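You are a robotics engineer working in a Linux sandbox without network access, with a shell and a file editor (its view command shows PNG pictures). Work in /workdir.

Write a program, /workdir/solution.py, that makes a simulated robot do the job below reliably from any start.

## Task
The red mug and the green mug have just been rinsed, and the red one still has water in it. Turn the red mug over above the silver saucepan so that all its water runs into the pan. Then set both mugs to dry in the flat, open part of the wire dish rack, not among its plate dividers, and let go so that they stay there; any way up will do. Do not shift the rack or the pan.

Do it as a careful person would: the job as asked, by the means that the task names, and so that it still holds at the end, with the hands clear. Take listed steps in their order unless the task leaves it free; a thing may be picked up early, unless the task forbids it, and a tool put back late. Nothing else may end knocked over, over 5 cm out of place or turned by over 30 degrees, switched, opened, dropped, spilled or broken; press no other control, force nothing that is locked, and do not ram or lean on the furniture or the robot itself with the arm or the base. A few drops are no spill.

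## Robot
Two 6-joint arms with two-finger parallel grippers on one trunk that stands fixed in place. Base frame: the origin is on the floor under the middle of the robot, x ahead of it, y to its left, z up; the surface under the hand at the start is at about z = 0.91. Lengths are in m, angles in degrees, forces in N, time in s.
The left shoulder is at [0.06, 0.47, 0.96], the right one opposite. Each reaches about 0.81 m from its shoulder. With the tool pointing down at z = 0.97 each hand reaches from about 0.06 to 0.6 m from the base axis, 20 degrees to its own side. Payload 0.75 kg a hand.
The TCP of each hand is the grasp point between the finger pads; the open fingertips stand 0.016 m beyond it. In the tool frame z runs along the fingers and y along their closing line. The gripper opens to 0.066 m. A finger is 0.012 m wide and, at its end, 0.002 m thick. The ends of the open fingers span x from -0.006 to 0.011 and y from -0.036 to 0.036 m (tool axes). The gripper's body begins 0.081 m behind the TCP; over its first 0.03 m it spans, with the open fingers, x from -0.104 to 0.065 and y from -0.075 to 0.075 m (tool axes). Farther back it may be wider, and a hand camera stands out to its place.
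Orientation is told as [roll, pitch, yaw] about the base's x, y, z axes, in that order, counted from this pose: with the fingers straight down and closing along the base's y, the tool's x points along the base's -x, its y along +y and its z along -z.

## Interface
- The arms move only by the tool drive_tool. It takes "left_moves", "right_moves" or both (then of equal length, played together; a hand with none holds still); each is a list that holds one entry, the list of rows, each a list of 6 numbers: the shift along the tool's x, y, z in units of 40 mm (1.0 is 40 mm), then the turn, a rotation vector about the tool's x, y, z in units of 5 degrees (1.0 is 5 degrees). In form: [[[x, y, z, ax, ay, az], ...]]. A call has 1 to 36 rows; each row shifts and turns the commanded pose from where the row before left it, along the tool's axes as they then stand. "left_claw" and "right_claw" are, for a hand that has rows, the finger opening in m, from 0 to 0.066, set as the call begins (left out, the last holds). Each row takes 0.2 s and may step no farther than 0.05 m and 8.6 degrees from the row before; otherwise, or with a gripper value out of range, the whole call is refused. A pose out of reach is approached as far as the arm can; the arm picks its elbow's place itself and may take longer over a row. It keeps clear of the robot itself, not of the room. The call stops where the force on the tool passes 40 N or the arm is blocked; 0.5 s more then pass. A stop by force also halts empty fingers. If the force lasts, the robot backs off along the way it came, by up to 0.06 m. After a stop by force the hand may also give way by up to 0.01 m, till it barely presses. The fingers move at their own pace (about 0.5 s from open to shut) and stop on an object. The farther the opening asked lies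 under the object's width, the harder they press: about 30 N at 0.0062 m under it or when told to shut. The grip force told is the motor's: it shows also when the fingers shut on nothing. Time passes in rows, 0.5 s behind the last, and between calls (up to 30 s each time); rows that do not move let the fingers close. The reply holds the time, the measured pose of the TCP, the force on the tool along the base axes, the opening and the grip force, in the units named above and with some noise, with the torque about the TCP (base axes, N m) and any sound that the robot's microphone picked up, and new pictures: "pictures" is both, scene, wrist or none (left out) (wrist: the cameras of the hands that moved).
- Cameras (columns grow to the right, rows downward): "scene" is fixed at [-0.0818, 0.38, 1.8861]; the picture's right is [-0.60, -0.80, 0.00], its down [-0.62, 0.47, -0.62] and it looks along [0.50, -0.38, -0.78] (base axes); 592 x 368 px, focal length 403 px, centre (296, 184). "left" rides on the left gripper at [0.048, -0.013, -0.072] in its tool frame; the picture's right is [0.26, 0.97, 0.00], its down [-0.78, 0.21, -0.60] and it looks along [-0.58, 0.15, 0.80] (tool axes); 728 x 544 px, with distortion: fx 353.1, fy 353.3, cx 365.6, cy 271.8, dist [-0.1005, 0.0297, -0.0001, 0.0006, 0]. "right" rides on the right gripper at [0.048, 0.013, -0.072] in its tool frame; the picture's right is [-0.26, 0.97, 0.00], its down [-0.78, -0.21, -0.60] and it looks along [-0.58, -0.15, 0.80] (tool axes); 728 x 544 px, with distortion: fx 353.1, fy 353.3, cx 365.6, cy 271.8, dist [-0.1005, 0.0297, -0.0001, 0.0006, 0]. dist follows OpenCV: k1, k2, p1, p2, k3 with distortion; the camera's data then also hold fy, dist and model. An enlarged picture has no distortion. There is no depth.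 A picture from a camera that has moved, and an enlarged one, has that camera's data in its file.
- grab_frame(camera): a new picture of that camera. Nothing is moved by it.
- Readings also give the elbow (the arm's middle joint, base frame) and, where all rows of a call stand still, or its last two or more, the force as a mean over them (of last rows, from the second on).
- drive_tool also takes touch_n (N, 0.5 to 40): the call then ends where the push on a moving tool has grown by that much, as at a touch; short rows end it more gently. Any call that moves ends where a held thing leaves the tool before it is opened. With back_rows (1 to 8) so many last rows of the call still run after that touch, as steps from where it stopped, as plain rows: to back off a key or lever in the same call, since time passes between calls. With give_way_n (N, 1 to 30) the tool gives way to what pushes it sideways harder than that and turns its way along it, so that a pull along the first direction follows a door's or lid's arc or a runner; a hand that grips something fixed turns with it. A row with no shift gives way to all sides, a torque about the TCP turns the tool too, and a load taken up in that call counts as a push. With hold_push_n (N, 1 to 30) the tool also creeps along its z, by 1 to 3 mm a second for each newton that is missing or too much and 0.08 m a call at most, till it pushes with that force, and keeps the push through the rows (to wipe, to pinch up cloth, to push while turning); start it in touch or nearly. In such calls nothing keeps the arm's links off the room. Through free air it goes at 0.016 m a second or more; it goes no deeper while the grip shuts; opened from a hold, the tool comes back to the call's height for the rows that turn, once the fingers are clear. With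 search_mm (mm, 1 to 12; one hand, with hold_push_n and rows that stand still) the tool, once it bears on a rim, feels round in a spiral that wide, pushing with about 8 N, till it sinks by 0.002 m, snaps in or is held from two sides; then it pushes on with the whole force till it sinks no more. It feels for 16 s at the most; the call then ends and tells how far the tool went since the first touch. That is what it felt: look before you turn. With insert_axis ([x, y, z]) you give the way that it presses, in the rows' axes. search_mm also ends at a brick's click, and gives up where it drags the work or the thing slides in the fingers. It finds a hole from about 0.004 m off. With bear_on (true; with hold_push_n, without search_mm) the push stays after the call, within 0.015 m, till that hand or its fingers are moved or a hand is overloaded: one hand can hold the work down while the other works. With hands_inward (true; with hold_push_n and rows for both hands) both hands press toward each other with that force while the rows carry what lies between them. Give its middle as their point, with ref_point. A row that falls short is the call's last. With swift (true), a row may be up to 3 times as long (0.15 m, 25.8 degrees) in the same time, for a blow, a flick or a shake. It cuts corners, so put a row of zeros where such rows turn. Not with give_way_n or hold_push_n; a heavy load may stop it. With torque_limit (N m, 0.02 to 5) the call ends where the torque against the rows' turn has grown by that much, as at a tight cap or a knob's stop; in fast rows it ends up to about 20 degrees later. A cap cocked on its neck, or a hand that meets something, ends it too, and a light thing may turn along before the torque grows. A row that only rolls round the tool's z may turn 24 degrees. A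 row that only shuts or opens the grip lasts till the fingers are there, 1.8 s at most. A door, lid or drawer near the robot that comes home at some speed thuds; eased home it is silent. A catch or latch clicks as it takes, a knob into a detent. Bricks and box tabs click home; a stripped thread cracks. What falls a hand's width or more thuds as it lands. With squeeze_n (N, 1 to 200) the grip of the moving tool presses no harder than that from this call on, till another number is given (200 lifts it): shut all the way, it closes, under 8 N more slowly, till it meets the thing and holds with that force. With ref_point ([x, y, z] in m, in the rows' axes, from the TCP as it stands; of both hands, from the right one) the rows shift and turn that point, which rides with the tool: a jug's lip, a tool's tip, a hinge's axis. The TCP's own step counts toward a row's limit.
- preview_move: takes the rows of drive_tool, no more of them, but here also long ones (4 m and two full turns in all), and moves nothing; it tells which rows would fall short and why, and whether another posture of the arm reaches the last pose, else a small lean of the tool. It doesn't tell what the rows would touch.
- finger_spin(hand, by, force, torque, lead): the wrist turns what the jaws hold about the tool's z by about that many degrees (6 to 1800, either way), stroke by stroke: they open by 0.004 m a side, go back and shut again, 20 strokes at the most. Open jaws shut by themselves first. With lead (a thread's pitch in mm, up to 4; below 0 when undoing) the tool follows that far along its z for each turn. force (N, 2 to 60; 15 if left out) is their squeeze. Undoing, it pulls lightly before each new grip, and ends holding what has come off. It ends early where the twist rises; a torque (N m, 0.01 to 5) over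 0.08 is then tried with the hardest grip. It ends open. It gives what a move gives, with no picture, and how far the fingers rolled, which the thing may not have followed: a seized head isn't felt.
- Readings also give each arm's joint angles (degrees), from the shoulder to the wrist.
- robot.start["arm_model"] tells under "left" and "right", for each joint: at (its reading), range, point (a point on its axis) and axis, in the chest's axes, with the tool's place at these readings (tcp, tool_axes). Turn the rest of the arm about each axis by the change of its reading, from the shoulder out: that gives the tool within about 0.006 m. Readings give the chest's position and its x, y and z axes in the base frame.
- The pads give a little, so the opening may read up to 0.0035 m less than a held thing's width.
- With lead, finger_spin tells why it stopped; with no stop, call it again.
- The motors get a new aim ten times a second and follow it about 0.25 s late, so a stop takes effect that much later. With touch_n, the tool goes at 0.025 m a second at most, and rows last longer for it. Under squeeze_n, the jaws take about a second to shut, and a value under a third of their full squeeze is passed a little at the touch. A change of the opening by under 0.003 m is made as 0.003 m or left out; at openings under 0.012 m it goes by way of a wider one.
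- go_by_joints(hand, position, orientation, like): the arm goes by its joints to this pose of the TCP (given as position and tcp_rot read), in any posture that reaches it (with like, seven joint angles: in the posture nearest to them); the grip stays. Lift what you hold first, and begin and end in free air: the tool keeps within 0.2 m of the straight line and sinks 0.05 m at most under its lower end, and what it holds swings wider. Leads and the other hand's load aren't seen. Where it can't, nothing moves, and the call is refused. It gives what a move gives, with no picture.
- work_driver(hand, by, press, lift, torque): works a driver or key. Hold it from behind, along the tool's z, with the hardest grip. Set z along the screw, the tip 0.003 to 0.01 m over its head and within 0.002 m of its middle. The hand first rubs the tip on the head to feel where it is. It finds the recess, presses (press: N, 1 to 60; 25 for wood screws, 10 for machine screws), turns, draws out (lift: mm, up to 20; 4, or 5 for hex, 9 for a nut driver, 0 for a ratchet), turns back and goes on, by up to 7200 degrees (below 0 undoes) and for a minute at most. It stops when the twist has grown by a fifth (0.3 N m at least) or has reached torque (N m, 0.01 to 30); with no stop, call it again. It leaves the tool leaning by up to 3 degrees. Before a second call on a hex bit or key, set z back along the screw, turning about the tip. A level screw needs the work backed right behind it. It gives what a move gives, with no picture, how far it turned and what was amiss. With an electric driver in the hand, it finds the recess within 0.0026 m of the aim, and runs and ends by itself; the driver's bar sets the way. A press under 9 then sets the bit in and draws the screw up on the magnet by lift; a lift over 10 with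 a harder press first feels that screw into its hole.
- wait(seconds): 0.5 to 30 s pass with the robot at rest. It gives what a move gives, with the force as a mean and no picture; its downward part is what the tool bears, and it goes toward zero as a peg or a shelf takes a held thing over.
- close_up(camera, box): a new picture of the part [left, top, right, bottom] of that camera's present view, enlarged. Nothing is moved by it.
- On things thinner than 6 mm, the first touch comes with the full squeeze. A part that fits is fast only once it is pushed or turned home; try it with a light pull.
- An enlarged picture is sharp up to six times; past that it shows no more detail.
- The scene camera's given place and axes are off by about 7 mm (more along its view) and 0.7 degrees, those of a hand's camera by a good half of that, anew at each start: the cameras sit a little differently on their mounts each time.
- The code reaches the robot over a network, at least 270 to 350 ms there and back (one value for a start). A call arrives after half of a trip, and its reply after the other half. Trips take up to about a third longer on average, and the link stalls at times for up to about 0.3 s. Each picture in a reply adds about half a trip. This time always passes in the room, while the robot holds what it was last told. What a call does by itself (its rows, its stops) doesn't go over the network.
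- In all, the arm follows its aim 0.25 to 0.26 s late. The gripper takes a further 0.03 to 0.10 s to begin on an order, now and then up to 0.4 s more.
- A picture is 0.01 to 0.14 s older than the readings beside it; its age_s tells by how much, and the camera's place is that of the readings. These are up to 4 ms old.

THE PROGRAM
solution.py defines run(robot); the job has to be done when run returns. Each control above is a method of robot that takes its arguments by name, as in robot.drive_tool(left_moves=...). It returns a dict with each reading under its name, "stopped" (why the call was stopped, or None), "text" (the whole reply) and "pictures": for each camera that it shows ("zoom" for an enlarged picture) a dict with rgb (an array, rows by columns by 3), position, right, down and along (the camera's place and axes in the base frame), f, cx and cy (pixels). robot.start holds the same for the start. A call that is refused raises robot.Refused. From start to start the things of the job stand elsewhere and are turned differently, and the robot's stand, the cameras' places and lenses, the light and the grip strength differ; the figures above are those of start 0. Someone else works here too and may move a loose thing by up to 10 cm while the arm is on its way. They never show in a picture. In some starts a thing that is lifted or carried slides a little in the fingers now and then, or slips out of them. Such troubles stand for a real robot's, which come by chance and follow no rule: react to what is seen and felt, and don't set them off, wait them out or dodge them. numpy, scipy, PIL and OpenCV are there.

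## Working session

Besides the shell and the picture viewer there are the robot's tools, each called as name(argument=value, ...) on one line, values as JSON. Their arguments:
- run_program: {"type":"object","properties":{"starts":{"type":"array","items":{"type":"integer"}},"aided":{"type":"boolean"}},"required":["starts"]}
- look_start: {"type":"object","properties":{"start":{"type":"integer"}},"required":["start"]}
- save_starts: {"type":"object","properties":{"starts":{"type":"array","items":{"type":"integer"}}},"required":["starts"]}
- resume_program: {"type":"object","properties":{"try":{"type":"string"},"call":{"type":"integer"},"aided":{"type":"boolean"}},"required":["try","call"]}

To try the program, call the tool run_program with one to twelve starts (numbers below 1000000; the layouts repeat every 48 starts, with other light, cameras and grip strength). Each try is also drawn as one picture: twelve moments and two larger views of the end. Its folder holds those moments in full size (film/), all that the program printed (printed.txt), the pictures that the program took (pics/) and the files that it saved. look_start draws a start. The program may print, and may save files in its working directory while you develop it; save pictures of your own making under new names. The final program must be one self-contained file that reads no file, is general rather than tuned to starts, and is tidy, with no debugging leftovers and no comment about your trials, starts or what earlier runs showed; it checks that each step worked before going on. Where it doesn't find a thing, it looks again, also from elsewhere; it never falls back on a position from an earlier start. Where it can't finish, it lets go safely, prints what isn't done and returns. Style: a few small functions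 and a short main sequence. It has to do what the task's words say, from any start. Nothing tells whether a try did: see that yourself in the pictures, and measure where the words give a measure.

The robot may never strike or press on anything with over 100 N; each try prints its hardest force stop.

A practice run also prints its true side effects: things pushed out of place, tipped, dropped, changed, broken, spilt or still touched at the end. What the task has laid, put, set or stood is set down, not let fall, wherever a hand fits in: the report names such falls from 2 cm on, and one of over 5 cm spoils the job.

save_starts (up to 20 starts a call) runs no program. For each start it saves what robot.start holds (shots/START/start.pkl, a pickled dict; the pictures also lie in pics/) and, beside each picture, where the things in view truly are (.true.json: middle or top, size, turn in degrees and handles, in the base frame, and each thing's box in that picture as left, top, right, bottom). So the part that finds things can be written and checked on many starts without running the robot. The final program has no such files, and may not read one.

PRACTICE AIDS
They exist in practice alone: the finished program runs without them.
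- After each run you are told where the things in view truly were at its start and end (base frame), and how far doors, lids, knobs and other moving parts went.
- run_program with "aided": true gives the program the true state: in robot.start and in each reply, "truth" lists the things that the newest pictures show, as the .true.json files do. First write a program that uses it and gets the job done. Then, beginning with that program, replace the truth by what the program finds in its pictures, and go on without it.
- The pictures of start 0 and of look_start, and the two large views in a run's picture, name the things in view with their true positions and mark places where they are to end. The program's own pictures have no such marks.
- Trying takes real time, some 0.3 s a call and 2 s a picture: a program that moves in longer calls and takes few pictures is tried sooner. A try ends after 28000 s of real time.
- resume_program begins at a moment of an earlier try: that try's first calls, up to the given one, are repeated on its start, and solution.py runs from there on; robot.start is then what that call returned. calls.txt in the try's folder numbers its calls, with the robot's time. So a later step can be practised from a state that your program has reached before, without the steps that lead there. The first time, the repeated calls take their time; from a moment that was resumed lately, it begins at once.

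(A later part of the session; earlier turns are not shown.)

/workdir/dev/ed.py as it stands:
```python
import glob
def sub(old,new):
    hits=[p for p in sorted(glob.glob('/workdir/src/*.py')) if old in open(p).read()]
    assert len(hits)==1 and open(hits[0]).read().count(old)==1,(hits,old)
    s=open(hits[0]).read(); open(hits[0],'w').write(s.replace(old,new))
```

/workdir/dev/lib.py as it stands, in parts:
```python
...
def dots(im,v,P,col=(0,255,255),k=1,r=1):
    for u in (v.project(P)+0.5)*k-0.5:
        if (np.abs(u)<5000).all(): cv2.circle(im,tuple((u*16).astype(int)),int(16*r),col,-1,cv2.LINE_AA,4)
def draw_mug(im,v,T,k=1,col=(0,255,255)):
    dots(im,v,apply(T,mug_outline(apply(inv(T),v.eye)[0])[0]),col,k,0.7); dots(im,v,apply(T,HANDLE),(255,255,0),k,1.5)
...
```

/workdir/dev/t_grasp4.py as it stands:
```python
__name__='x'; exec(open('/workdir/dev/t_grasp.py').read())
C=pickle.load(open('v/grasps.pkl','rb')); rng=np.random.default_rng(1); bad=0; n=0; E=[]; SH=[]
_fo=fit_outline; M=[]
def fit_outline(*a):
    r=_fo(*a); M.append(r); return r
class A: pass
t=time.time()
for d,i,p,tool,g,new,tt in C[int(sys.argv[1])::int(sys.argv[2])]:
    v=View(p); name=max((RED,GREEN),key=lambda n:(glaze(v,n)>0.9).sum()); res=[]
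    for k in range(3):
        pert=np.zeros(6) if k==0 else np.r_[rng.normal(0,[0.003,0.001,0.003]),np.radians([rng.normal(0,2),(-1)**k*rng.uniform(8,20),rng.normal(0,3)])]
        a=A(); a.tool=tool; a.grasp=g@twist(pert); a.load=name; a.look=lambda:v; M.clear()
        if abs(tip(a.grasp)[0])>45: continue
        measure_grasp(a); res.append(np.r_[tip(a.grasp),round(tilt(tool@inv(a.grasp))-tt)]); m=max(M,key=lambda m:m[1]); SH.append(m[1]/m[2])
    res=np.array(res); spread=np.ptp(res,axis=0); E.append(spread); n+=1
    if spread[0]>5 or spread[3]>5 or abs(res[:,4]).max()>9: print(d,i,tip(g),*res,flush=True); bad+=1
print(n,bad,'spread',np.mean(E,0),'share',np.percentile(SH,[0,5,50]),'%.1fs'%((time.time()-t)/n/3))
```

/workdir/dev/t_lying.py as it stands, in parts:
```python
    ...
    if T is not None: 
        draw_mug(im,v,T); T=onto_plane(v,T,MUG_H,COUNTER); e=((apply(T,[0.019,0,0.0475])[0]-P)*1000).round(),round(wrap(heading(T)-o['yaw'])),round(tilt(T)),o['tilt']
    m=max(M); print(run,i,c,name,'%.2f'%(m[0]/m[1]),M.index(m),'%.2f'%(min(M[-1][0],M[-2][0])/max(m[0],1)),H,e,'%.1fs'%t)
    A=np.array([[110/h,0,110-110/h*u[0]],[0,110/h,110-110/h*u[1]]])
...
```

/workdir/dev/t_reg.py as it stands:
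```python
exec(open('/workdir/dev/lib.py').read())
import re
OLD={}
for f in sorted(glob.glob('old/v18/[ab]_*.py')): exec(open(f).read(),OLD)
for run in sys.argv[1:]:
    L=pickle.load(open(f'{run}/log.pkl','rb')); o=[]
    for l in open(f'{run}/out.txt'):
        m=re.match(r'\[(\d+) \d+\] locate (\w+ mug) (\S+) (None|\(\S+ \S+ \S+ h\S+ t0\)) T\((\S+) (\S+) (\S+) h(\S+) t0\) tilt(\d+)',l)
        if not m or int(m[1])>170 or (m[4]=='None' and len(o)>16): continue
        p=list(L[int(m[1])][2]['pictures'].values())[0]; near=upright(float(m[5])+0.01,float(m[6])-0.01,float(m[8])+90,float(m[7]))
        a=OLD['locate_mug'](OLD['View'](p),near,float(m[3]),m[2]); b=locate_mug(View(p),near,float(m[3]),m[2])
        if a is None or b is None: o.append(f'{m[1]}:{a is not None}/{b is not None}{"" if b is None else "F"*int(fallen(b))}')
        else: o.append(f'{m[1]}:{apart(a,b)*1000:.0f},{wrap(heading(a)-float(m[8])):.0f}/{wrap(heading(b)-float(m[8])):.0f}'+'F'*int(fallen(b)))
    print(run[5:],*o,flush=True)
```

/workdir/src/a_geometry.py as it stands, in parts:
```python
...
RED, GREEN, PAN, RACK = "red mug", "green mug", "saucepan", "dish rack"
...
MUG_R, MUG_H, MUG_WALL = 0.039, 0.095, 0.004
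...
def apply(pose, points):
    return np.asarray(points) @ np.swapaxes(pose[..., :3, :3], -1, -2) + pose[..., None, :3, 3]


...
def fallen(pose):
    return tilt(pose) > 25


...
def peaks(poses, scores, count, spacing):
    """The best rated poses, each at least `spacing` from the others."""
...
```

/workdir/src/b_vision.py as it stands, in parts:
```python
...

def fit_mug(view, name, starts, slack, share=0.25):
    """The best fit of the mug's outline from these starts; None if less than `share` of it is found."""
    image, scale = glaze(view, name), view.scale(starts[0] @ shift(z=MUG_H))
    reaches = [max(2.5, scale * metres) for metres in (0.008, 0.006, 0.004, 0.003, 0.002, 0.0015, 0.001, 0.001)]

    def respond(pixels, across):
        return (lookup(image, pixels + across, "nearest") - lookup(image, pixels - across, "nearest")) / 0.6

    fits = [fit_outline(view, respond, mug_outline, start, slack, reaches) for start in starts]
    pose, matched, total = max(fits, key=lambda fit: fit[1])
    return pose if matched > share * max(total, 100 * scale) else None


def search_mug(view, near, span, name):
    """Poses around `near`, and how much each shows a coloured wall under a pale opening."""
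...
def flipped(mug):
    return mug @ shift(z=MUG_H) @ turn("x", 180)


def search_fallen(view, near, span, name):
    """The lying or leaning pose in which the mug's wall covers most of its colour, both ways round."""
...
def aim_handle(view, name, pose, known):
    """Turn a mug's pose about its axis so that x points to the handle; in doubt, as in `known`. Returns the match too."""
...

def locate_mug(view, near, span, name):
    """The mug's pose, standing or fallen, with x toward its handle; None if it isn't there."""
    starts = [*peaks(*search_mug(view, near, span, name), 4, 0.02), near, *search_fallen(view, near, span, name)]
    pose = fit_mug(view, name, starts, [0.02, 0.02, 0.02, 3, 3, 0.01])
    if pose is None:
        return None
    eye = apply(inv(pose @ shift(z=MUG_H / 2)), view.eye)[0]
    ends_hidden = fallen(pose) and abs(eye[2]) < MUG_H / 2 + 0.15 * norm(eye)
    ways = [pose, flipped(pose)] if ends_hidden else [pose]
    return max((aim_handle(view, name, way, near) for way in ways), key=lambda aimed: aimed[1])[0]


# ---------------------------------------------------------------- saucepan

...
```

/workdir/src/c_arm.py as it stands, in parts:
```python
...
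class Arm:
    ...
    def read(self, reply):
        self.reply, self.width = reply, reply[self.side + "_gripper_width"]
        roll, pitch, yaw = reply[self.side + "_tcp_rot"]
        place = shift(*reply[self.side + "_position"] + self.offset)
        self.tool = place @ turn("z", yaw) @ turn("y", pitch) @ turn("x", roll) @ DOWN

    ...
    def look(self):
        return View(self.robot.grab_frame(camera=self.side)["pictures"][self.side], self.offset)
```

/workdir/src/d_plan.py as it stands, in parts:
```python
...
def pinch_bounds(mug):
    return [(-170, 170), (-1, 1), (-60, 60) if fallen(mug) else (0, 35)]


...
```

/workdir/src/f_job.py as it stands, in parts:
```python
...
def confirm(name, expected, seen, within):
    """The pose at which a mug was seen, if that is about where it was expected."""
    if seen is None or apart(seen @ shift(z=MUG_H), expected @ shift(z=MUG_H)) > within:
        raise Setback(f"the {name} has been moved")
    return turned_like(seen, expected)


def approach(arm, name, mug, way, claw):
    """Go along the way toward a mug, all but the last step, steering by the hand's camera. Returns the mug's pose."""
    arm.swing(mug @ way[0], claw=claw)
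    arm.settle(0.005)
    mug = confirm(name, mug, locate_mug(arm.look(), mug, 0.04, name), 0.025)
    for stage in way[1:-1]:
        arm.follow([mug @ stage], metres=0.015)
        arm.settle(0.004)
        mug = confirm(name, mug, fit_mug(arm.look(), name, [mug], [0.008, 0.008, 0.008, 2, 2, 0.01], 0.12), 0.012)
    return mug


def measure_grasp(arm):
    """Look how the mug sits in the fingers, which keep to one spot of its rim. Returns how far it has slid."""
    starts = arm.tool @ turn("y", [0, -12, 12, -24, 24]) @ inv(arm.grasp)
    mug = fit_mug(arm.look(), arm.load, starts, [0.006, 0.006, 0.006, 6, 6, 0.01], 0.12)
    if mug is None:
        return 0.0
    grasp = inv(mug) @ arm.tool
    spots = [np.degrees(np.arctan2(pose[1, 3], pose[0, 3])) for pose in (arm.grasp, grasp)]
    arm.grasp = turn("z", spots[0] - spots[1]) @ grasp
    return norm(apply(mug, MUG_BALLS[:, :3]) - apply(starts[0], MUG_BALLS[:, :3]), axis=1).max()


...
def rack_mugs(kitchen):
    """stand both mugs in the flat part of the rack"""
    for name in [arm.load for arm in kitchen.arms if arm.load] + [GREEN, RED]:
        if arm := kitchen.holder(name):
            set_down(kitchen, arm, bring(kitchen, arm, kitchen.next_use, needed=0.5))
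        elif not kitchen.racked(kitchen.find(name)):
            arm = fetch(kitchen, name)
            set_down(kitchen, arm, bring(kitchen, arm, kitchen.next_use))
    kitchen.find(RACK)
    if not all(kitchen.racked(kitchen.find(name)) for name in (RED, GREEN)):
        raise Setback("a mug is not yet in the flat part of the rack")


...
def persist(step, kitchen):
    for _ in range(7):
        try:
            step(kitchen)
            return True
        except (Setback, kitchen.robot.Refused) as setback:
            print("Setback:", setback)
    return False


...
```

View /workdir/v/lying.png

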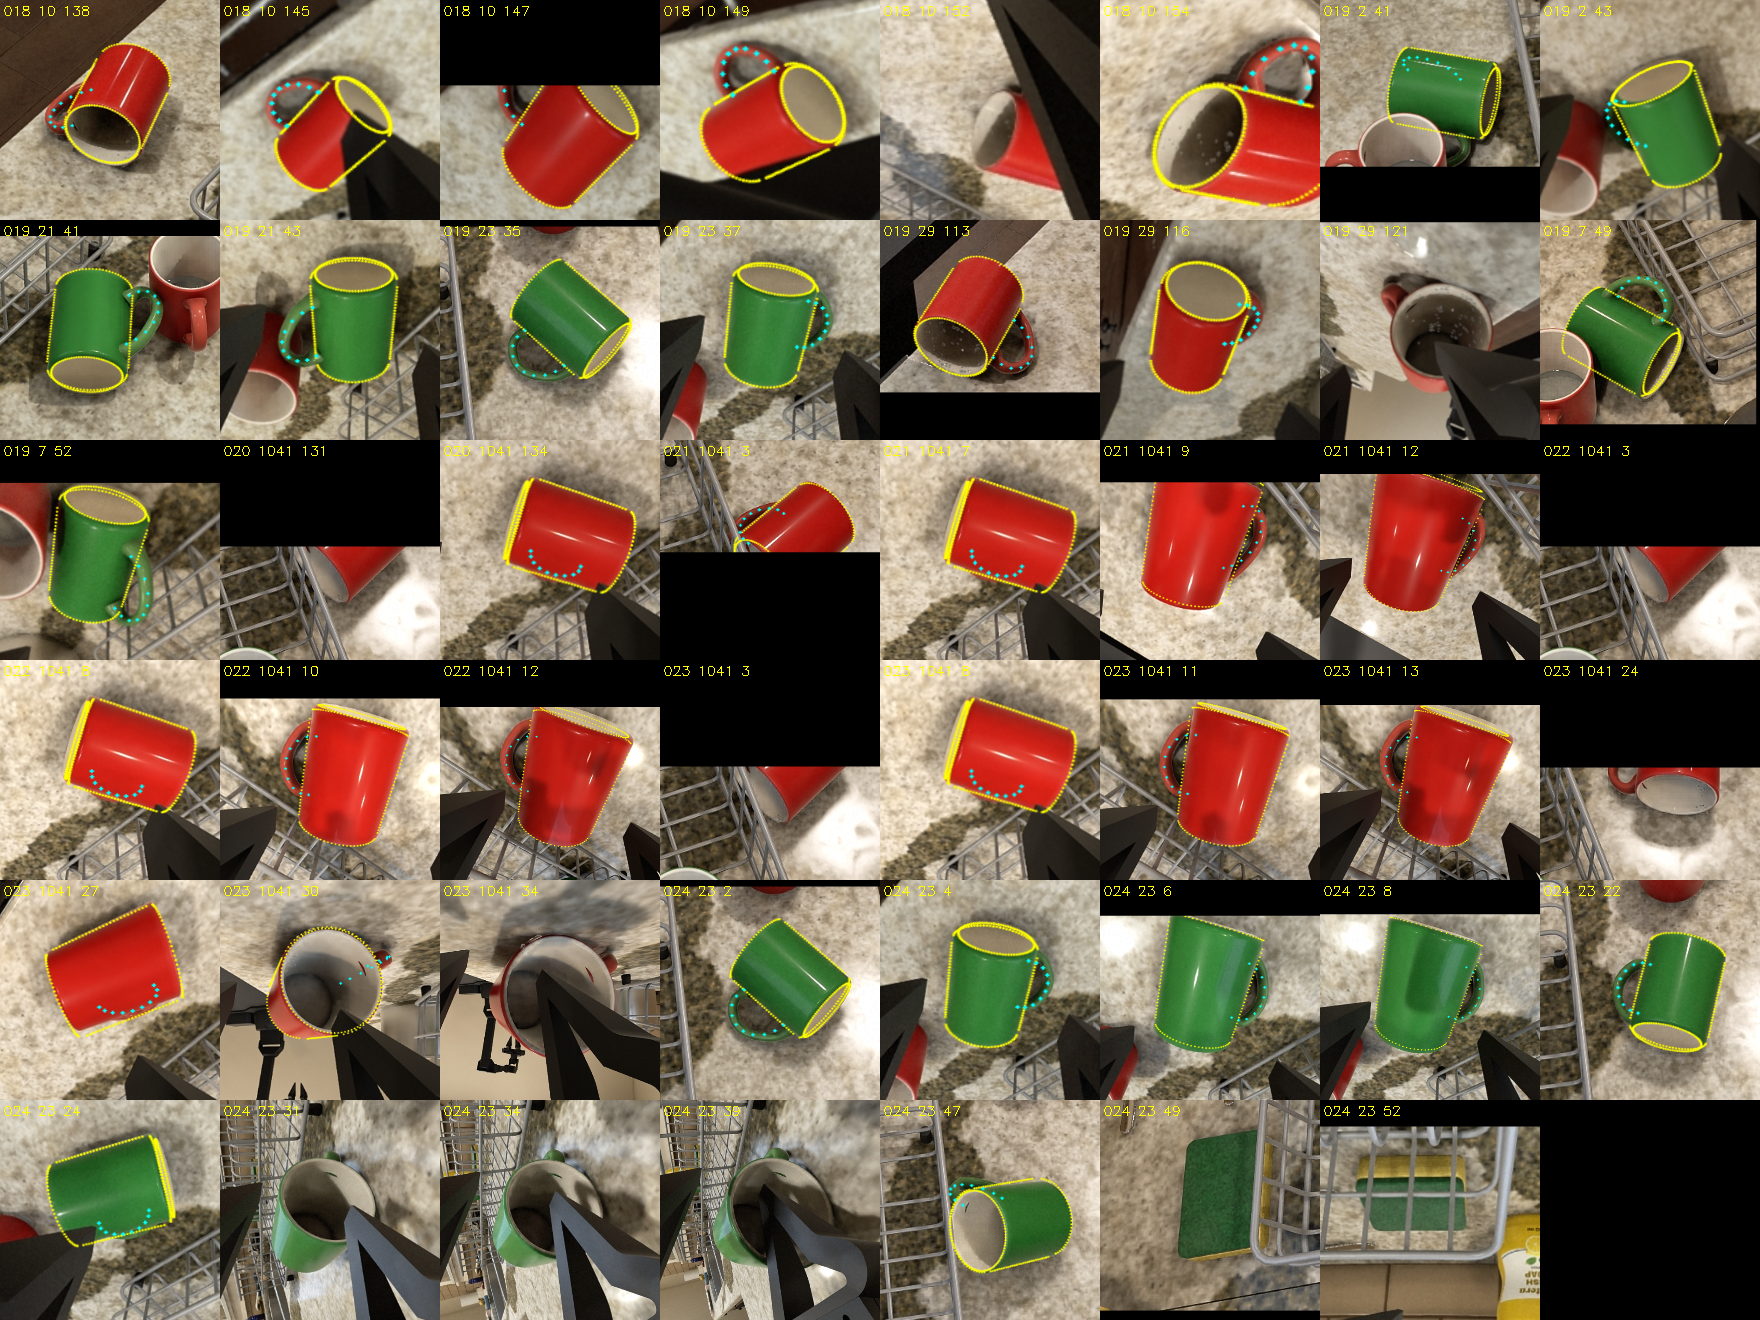

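```bash
cd /workdir && python3 - <<'E'
exec(open('dev/ed.py').read())
sub('''def fit_mug(view, name, starts, slack, share=0.25):
    """The best fit of the mug's outline from these starts; None if less than `share` of it is found."""''',
'''def fit_mug(view, name, starts, slack):
    """The best fit of the mug's outline from these starts, and the share of that outline that is found."""''')
sub('''    return pose if matched > share * max(total, 100 * scale) else None
''','''    return pose, matched / max(total, 100 * scale)
''')
s=open('src/b_vision.py').read()
a=s.index('def locate_mug'); b=s.index('# ---------------------------------------------------------------- saucepan')
s=s[:a]+'''def locate_mug(view, near, span, name):
    """The mug's pose, standing or fallen, with x toward its handle; None if it isn't there."""
    fit = partial(fit_mug, view, name, slack=[0.02, 0.02, 0.02, 3, 3, 0.01])
    pose, share = fit([*peaks(*search_mug(view, near, span, name), 4, 0.02), near, *search_fallen(view, near, span, name)])
    if share < 0.25:
        return None
    ways, shares = zip((pose, share), *[fit([flipped(pose)])] if fallen(pose) else [])
    poses, matches = zip(*(aim_handle(view, name, way, near) for way in ways))
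    return poses[np.add(shares, matches).argmax()]


'''+s[b:]
open('src/b_vision.py','w').write(s)
sub('''        mug = confirm(name, mug, fit_mug(arm.look(), name, [mug], [0.008, 0.008, 0.008, 2, 2, 0.01], 0.12), 0.012)
''','''        seen, share = fit_mug(arm.look(), name, [mug], [0.008, 0.008, 0.008, 2, 2, 0.01])
        mug = confirm(name, mug, seen if share > 0.12 else None, 0.012)
''')
sub('''    mug = fit_mug(arm.look(), arm.load, starts, [0.006, 0.006, 0.006, 6, 6, 0.01], 0.12)
    if mug is None:
''','''    mug, share = fit_mug(arm.look(), arm.load, starts, [0.006, 0.006, 0.006, 6, 6, 0.01])
    if share < 0.12:
''')
s=open('dev/t_lying.py').read()
s=s.replace("draw_mug(im,v,T); T=","draw_mug(im,v,T); dots(im,v,apply(T,[[0,0,MUG_H]]),(255,0,255),1,h/18); T=")
s=s.replace("'%.2f'%(min(M[-1][0],M[-2][0])/max(m[0],1))","'%.2f'%(M[-1][0]/max(M[-1][1],1))")
open('dev/t_lying.py','w').write(s)
E
python3 dev/t_lying.py | cut -c1-130
```

```text
018_start10 138 zoom red mug 0.53 5 0.43 [0.39, 0.17] (array([-13.,   3.,  -1.]), 0, 90, 89) 1.0s
018_start10 145 left red mug 0.40 6 0.38 [0.47, 0.37] (array([  5., -18.,  -2.]), -5, 90, 89) 0.9s
018_start10 147 left red mug 0.72 6 0.62 [0.15, 0.1] (array([ 8., -1., -2.]), -4, 90, 89) 1.0s
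018_start10 149 left red mug 0.54 5 0.38 [0.45, 0.31] (array([-6.,  0., -1.]), -6, 90, 89) 0.9s
018_start10 152 right red mug 0.16 6 0.16 [] None 0.9s
018_start10 154 right red mug 0.45 6 0.42 [0.34, 0.28] (array([-11.,  49.,   0.]), -1, 90, 89) 1.2s
019_start2 41 zoom green mug 0.47 6 0.41 [0.01, 0.02] (array([16.,  8., 27.]), -1, 90, 89) 1.2s
019_start2 43 left green mug 0.56 7 0.56 [0.16, 0.21] (array([ 20., -12.,  -1.]), 1, 90, 89) 1.2s
019_start21 41 zoom green mug 0.67 5 0.49 [0.49, 0.2] (array([ 6., -3.,  1.]), 1, 90, 89) 1.1s
019_start21 43 left green mug 0.61 5 0.46 [0.5, 0.19] (array([-0.,  8.,  1.]), 6, 90, 89) 1.1s
019_start23 35 zoom green mug 0.62 6 0.45 [0.45, 0.16] (array([-9.,  5., -2.]), 1, 90, 89) 0.9s
019_start23 37 left green mug 0.66 5 0.56 [0.31, 0.17] (array([ 4., 17., -0.]), 2, 90, 89) 1.1s
019_start29 113 zoom red mug 0.61 5 0.41 [0.51, 0.4] (array([-8.,  4.,  0.]), 1, 90, 89) 1.1s
019_start29 116 left red mug 0.69 6 0.59 [0.2, 0.12] (array([ 1.,  5., -0.]), 2, 90, 89) 1.1s
019_start29 121 right red mug 0.10 1 0.02 [] None 1.0s
019_start7 49 zoom green mug 0.44 5 0.39 [0.44, 0.4] (array([-12.,  17., -10.]), 1, 90, 89) 1.1s
019_start7 52 left green mug 0.44 5 0.29 [0.44, 0.09] (array([ 13., -18.,   2.]), -1, 90, 89) 1.1s
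020_start1041 131 zoom red mug 0.08 5 0.08 [] None 0.7s
020_start1041 134 left red mug 0.67 5 0.56 [0.02, 0.01] (array([ 6.,  7., -2.]), 2, 90, 89) 0.9s
021_start1041 3 zoom red mug 0.50 6 0.46 [0.21, 0.13] (array([-12.,  -8.,   0.]), 3, 90, 89) 0.8s
021_start1041 7 left red mug 0.68 5 0.58 [0.02, 0.01] (array([ 7.,  7., -1.]), 3, 90, 89) 1.1s
021_start1041 9 left red mug 0.71 7 0.71 [0.14, 0.3] (array([ 6.,  3., -1.]), 2, 90, 89) 1.2s
021_start1041 12 left red mug 0.58 6 0.54 [0.18, 0.15] (array([ 8.,  4., -1.]), 1, 90, 89) 1.1s
022_start1041 3 zoom red mug 0.08 5 0.07 [] None 0.7s
022_start1041 8 left red mug 0.66 5 0.56 [0.02, 0.01] (array([ 7.,  7., -1.]), 3, 90, 89) 0.9s
022_start1041 10 left red mug 0.67 5 0.58 [0.34, 0.16] (array([ 1.,  2., -1.]), 0, 90, 89) 1.1s
022_start1041 12 left red mug 0.61 5 0.50 [0.32, 0.23] (array([ 3.,  2., -1.]), 0, 90, 89) 1.0s
023_start1041 3 zoom red mug 0.09 6 0.09 [] None 0.7s
023_start1041 8 left red mug 0.68 5 0.58 [0.02, 0.01] (array([ 7.,  8., -1.]), 3, 90, 89) 1.1s
023_start1041 11 left red mug 0.63 5 0.58 [0.39, 0.1] (array([ 1.,  1., -1.]), 0, 90, 89) 1.3s
023_start1041 13 left red mug 0.63 5 0.59 [0.32, 0.23] (array([ 3.,  2., -1.]), 0, 90, 89) 1.4s
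023_start1041 24 zoom red mug 0.15 6 0.15 [] None 0.9s
023_start1041 27 left red mug 0.78 6 0.74 [0.01, 0.01] (array([ 4.,  8., -2.]), 0, 90, 89) 1.1s
023_start1041 30 left red mug 0.62 5 0.41 [0.1, 0.01] (array([ 2., 10., -0.]), -1, 90, 89) 1.1s
023_start1041 34 left red mug 0.12 5 0.12 [] None 1.0s
024_start23 2 zoom green mug 0.64 5 0.44 [0.43, 0.22] (array([-9.,  4., -1.]), 2, 90, 89) 1.2s
024_start23 4 left green mug 0.65 5 0.57 [0.3, 0.17] (array([ 4., 17., -0.]), 2, 90, 89) 1.2s
024_start23 6 left green mug 0.70 6 0.56 [0.4, 0.09] (array([ 3., 14.,  0.]), 1, 90, 89) 1.0s
024_start23 8 left green mug 0.71 7 0.71 [0.35, 0.13] (array([ 3., 11.,  0.]), 1, 90, 89) 0.9s
024_start23 22 zoom green mug 0.65 5 0.43 [0.31, 0.04] (array([-10.,   3.,  -1.]), 0, 90, 89) 1.1s
024_start23 24 left green mug 0.60 6 0.53 [0.02, 0.01] (array([ 3., 12., -2.]), 0, 90, 89) 1.2s
024_start23 31 left green mug 0.20 6 0.20 [] None 1.0s
024_start23 34 left green mug 0.24 5 0.20 [] None 1.0s
024_start23 39 left green mug 0.20 5 0.18 [] None 1.0s
024_start23 47 zoom green mug 0.56 5 0.43 [0.24, 0.15] (array([-9.,  5.,  4.]), 3, 52, 52) 1.1s
024_start23 49 zoom green mug 0.14 5 0.11 [] None 0.9s
024_start23 52 left green mug 0.19 0 0.10 [] None 0.8s
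```

View /workdir/v/lying.png

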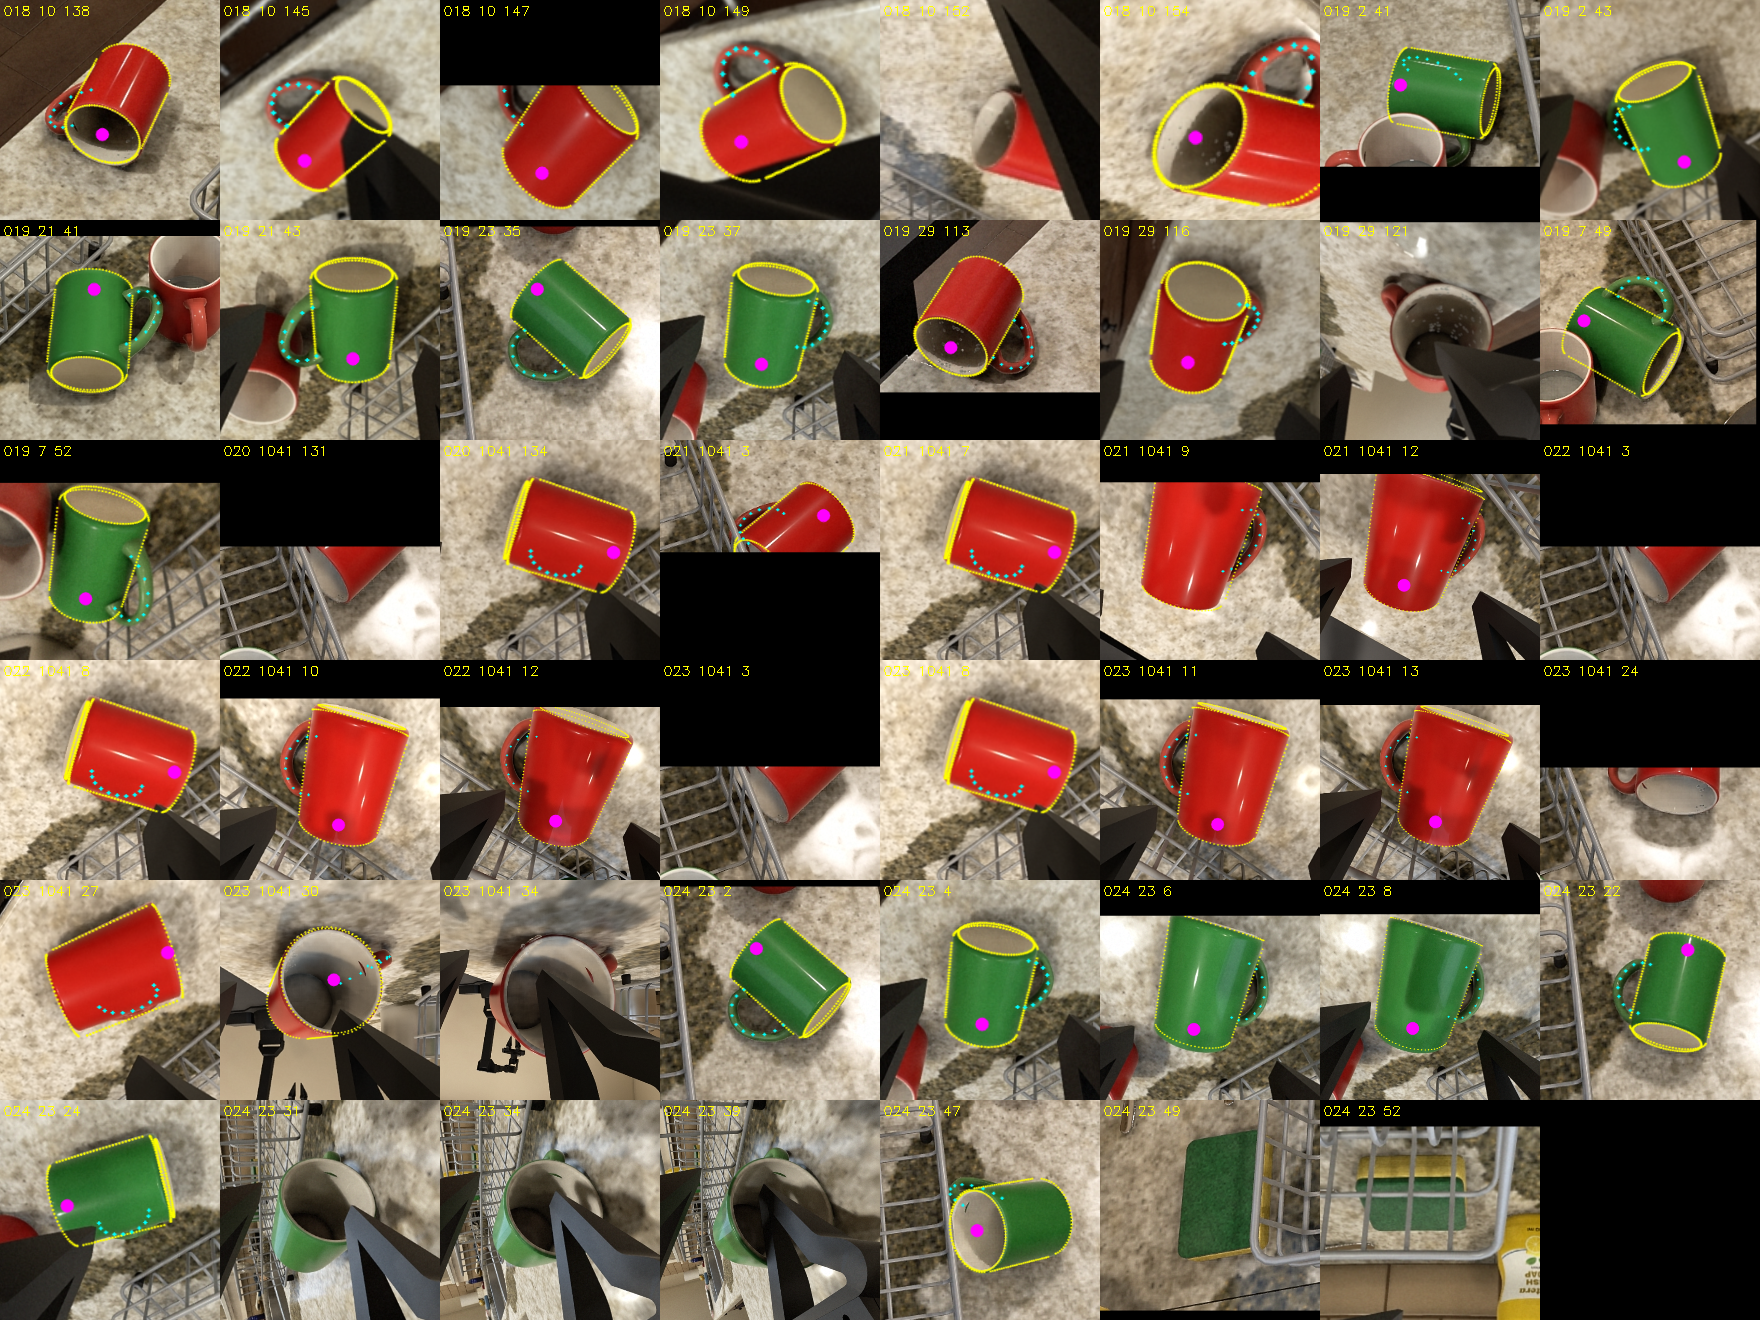

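```bash
cd /workdir && python3 - <<'E'
exec(open('dev/ed.py').read())
sub("(-60, 60) if fallen(mug) else (0, 35)","(-42, 42) if fallen(mug) else (0, 35)")
E
ls shots | tr '\n' ' '; (timeout 550 python3 dev/t_drag.py 2 7 21 > v/d1.txt &  timeout 550 python3 dev/t_drag.py 23 10 33 > v/d2.txt; wait); cat v/d1.txt v/d2.txt
```

```text
0 1 10 11 12 13 14 15 16 17 18 19 2 20 21 22 23 24 25 26 27 28 29 3 30 31 32 33 34 35 36 37 38 39 4 40 41 42 43 44 45 46 47 48 49 5 50 51 52 53 54 55 56 57 58 59 6 60 61 62 63 64 65 66 67 68 69 7 70 71 72 73 74 75 76 77 78 79 8 80 81 82 83 84 85 86 87 88 89 9 90 91 92 93 94 95 96 97 98 99 2 0.52 0.08 -90 -64 OK r-pass 0.3(7) lean 29
2 0.50 0.24 -45 -64 None l-drag 1.2(3) [  0.45   0.18 -67.35  -0.66  -8.9  -58.73   0.8   42.  ] 4s OK l-next 1.0(1) lean -37
2 0.51 0.03 0 -64 None l-drag 0.3(0) [  0.43   0.11  69.69  -0.28 -30.   -87.95  -0.58 -40.62] 4s OK l-next 0.5(1) lean -39
2 0.50 0.22 45 64 None l-drag 1.0(0) [  0.46   0.18  35.96  -0.27 -13.53 101.08  -0.39  41.76] 4s OK l-next 0.8(2) lean 36
7 0.44 0.19 -90 64 OK l-next 0.2(5) lean 42
7 0.44 0.23 -45 64 None l-drag 1.2(3) [  0.4    0.13 -74.3   -0.18  -3.06  -3.21   0.86  42.  ] 2s OK l-next 1.2(1) lean 32
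7 0.46 0.07 0 -64 None l-drag 1.1(0) [  0.39   0.1   75.36  -0.91 -20.43 -77.98  -0.12 -38.87] 3s OK l-next 0.7(1) lean 40
7 0.44 0.26 45 -64 None l-drag 1.2(3) [  0.4    0.13  40.88  -0.58  -2.91 -59.76  -0.71 -36.44] 4s OK l-next 1.0(1) lean 37
21 0.47 0.23 -90 -64 OK l-next 0.3(7) lean 42
21 0.44 0.21 -45 64 None l-drag 1.2(3) [  0.41   0.13 -74.68  -0.99  -2.68  -7.74   0.68  42.  ] 4s OK l-next 1.1(1) lean 33
21 0.46 0.03 0 -64 None l-drag 0.8(0) [  0.41   0.12  76.52  -0.69 -26.73 -85.    -0.71 -41.09] 4s OK l-next 1.0(7) lean -34
21 0.45 0.29 45 64 OK l-next 0.1(7) lean -42
23 0.42 0.21 -90 -64 OK l-next 0.4(7) lean 41
23 0.42 0.04 -45 64 None l-drag 0.8(2) [  0.35   0.08 -80.74  -0.   -15.21  -3.12   0.88  41.77] 3s OK l-next 1.3(5) lean 34
23 0.43 0.03 0 -64 None l-drag 1.1(0) [  0.35   0.08  76.78   0.4   23.71 -72.82  -0.57 -38.01] 5s OK l-next 1.0(7) lean 39
23 0.40 0.26 45 64 None l-drag 1.0(2) [  0.37   0.25  58.88   0.59   5.98  30.84  -0.74 -39.76] 3s OK l-next 1.1(7) lean -28
10 0.62 0.29 -90 -64 None l-drag -1.2(2) [  0.54   0.17 -34.2    0.52  30.   -76.9    0.14  41.89] 3s r-drag -4.6(0) [  0.52   0.15 -35.58   0.81 -30.     9.62  -0.52 -33.79] 3s
10 0.60 0.25 -45 -64 None l-drag 1.2(0) [  0.51   0.17 -71.23  -0.69 -18.94 -63.02   0.72  42.  ] 4s OK l-next 0.4(1) lean 42
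10 0.61 0.04 0 64 None l-drag -1.1(0) [  0.51   0.11  63.56  -0.58 -30.   -88.86   0.79 -41.28] 3s r-drag -2.0(0) [  0.51  -0.07 -85.55  -0.95 -30.    81.58   0.7  -37.82] 2s
10 0.60 0.04 45 64 None l-drag -2.6(0) [  0.56   0.05  39.75  -1.   -30.   114.02  -0.57  41.99] 4s r-drag -1.4(0) [   0.51   -0.03   86.3    -0.81  -30.   -120.71    0.85  -41.18] 4s
33 0.42 0.13 -90 -64 OK r-pass 0.4(7) lean -31
33 0.39 0.27 -45 64 None l-drag 1.2(3) [  0.33   0.28 -54.64  -0.87  -2.99  -0.35   0.31  42.  ] 4s OK l-next 1.4(1) lean 36
33 0.41 0.08 0 64 None l-drag 1.2(0) [  0.33   0.08  75.2    0.69  12.62 -54.55   0.44 -42.  ] 3s OK l-next 1.4(7) lean -34
33 0.40 0.11 45 64 None l-drag 0.6(0) [  0.33   0.1   32.67   0.66   6.43 -53.28   0.43 -41.77] 3s OK l-next 1.2(1) lean 34
```

```bash
cd /workdir && python3 - <<'E'
exec(open('dev/ed.py').read())
sub('''    for name in [arm.load for arm in kitchen.arms if arm.load] + [GREEN, RED]:
''','''    held = [arm.load for arm in kitchen.arms if arm.load]
    for name in held + sorted([GREEN, RED], key=lambda name: fallen(kitchen.places[name])):
''')
sub("for _ in range(7):\n        try:","for _ in range(10):\n        try:")
E
(timeout 570 python3 dev/t_grasp4.py 0 2 > v/d1.txt 2>&1 &  timeout 570 python3 dev/t_grasp4.py 1 2 > v/d2.txt 2>&1; wait); cat v/d1.txt v/d2.txt | cut -c1-220
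```

```text
018_start40 138 [28. 12. 36. 74.] [28. 12. 36. 71.  2.] [28. 12. 36. 72.  2.] [23. 10. 35. 66.  7.]
020_start1033 50 [ 28.  10. -32.  69.] [ 35.   8. -35.  79.  -3.] [ 32.   8. -35.  77.  -4.] [ 26.   7. -33.  71.  -7.]
020_start1048 81 [ 10.  10. -38.  69.] [ 15.  11. -40.  79.   0.] [  6.   6. -42.  81.  11.] [ 15.  11. -40.  79.   0.]
84 3 spread [1.345 0.5   0.345 1.095 1.095] share [0.269 0.34  0.453] 0.2s
018_start38 41 [35. 10. 36. 76.] [31. 11. 34. 73.  4.] [38. 15. 35. 78.  5.]
84 1 spread [0.929 0.381 0.226 0.69  0.738] share [0.272 0.357 0.46 ] 0.2s
```

```bash
cd /workdir && (timeout 570 python3 dev/t_reg.py runs/020_start10{09,11,13,18,20,22} > v/d1.txt 2>&1 &  timeout 570 python3 dev/t_reg.py runs/020_start10{27,33,39,41,48,54} > v/d2.txt 2>&1; wait); cat v/d1.txt v/d2.txt | cut -c1-420
```

```text
020_start1009 8:4,-1/-1 10:2,0/-1 21:0,-1/-1 24:0,-7/-7 42:1,0/-1 59:2,-0/0 72:0,-2/-2 73:1,-0/-0 75:0,1/0 96:0,-2/-2 110:0,-3/-3 111:0,-2/-2 113:1,-2/-2 114:0,-3/-3
020_start1011 8:0,46/46 10:1,0/2 21:1,46/46 24:0,-0/-0 41:1,2/2 57:1,0/0 72:0,4/4 73:0,-0/-0 75:0,1/1 82:1,-0/-0 84:0,0/0 99:0,4/4 111:2,2/2 112:0,4/4 114:0,4/4 115:1,2/2
020_start1013 8:0,2/2 10:0,1/1 19:1,2/2 22:0,4/4 44:3,1/0 60:False/False 73:0,2/2 74:22,1/0 76:0,1/1 84:0,1/1 86:0,0/0 104:1,4/4 117:7,1/2 118:0,4/4 121:0,5/5 143:0,2/2 154:12,41/39 156:0,39/37 157:0,2/2
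020_start1018 8:1,-2/-2 10:1,-2/-2 21:0,-2/-2 24:0,65/63 46:0,-2/-2 61:0,1/1 83:0,-1/-1 105:0,1/1 127:0,0/0 148:0,1/1 170:0,-1/-1
020_start1020 8:0,-2/-2 10:0,2/2 21:0,-2/-2 23:0,2/3 42:0,2/2 59:0,2/2 66:0,2/2 83:0,-1/-2 84:0,2/2 86:5,-2/-3 102:13,-4/-4 115:0,-2/-2 116:1,-2/-2 118:13,-2/-2 119:0,-2/-2
020_start1022 8:10,-1/-2 10:0,-1/-1 21:9,-1/-1 24:0,-0/-0 43:0,-1/-1 60:False/False 73:0,-1/-1 74:0,-1/-1 76:0,-2/-2 84:0,-1/-1 86:0,-2/-2 106:0,-1/-1 122:4,3/1 123:0,-1/-1 126:0,-1/-1 145:False/False 160:0,-2/-2 162:0,-2/-2 163:0,1/1
020_start1027 8:0,2/2 10:0,1/1 21:3,2/2 24:0,-0/-0 43:0,1/1 60:0,1/1 75:0,3/3 76:0,1/1 78:0,-6/-6 94:0,1/1 107:7,1/2 108:0,1/1 110:0,1/1 111:0,1/1
020_start1033 8:0,1/1 10:0,-1/-1 19:0,1/1 22:1,-2/-0 42:0,-1/-1 60:False/False 75:0,2/2 76:0,-1/-1 78:0,-4/-4 96:0,4/4 108:0,46/46 109:2,3/2 112:0,-4/-2 132:False/False 146:1,32/32 148:0,32/32 149:6,44/45
020_start1039 8:1,0/1 10:False/False 11:0,1/1 20:1,0/1 23:11,19/5 45:0,1/-0 61:0,-0/1 76:6,3/1 77:0,1/-0 79:0,-5/-5 101:0,3/3 111:0,-0/-0 112:4,2/3 115:0,-6/-6 132:0,-1/-1 133:1,0/1 136:0,-5/-5 161:0,1/1
020_start1041 8:2,1/1 10:1,-2/-2 19:2,1/1 22:0,0/-0 42:0,-2/-1 59:0,-2/-2 66:1,-2/-2 79:0,1/1 80:1,-2/-2 82:0,-0/-0 100:False/False 113:0,-0/-0 114:0,1/1 117:0,-2/-2 131:0,-0/-0 136:0,-1/-0 141:0,-1/-1 146:0,-0/-0 151:0,-0/-1 156:0,-1/-0
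020_start1048 8:1,-3/-1 10:0,4/4 21:0,-1/-2 24:0,-2/-2 42:0,-3/-1 45:1,-1/-1 64:0,4/4 80:False/False 87:False/False 92:False/False 105:0,2/2 106:0,4/4 108:0,-0/-1 126:0,3/3 139:4,-1/-2 140:0,3/3 143:0,-0/-0 164:6,-59/-59
020_start1054 8:0,-1/-1 10:0,-1/-0 21:2,-1/-1 24:0,5/5 44:0,-0/-0 60:0,-0/0 83:0,0/-1 91:0,-0/0 111:0,-0/0 133:0,-1/-1 155:0,-1/-1 160:0,-0/-1
```

```bash
cd /workdir && cat src/*.py dev/tail.py > solution.py && python3 -c "import ast;ast.parse(open('solution.py').read())" && rm -rf old/v21 && cp -r src old/v21
```

```text
(no output)
```

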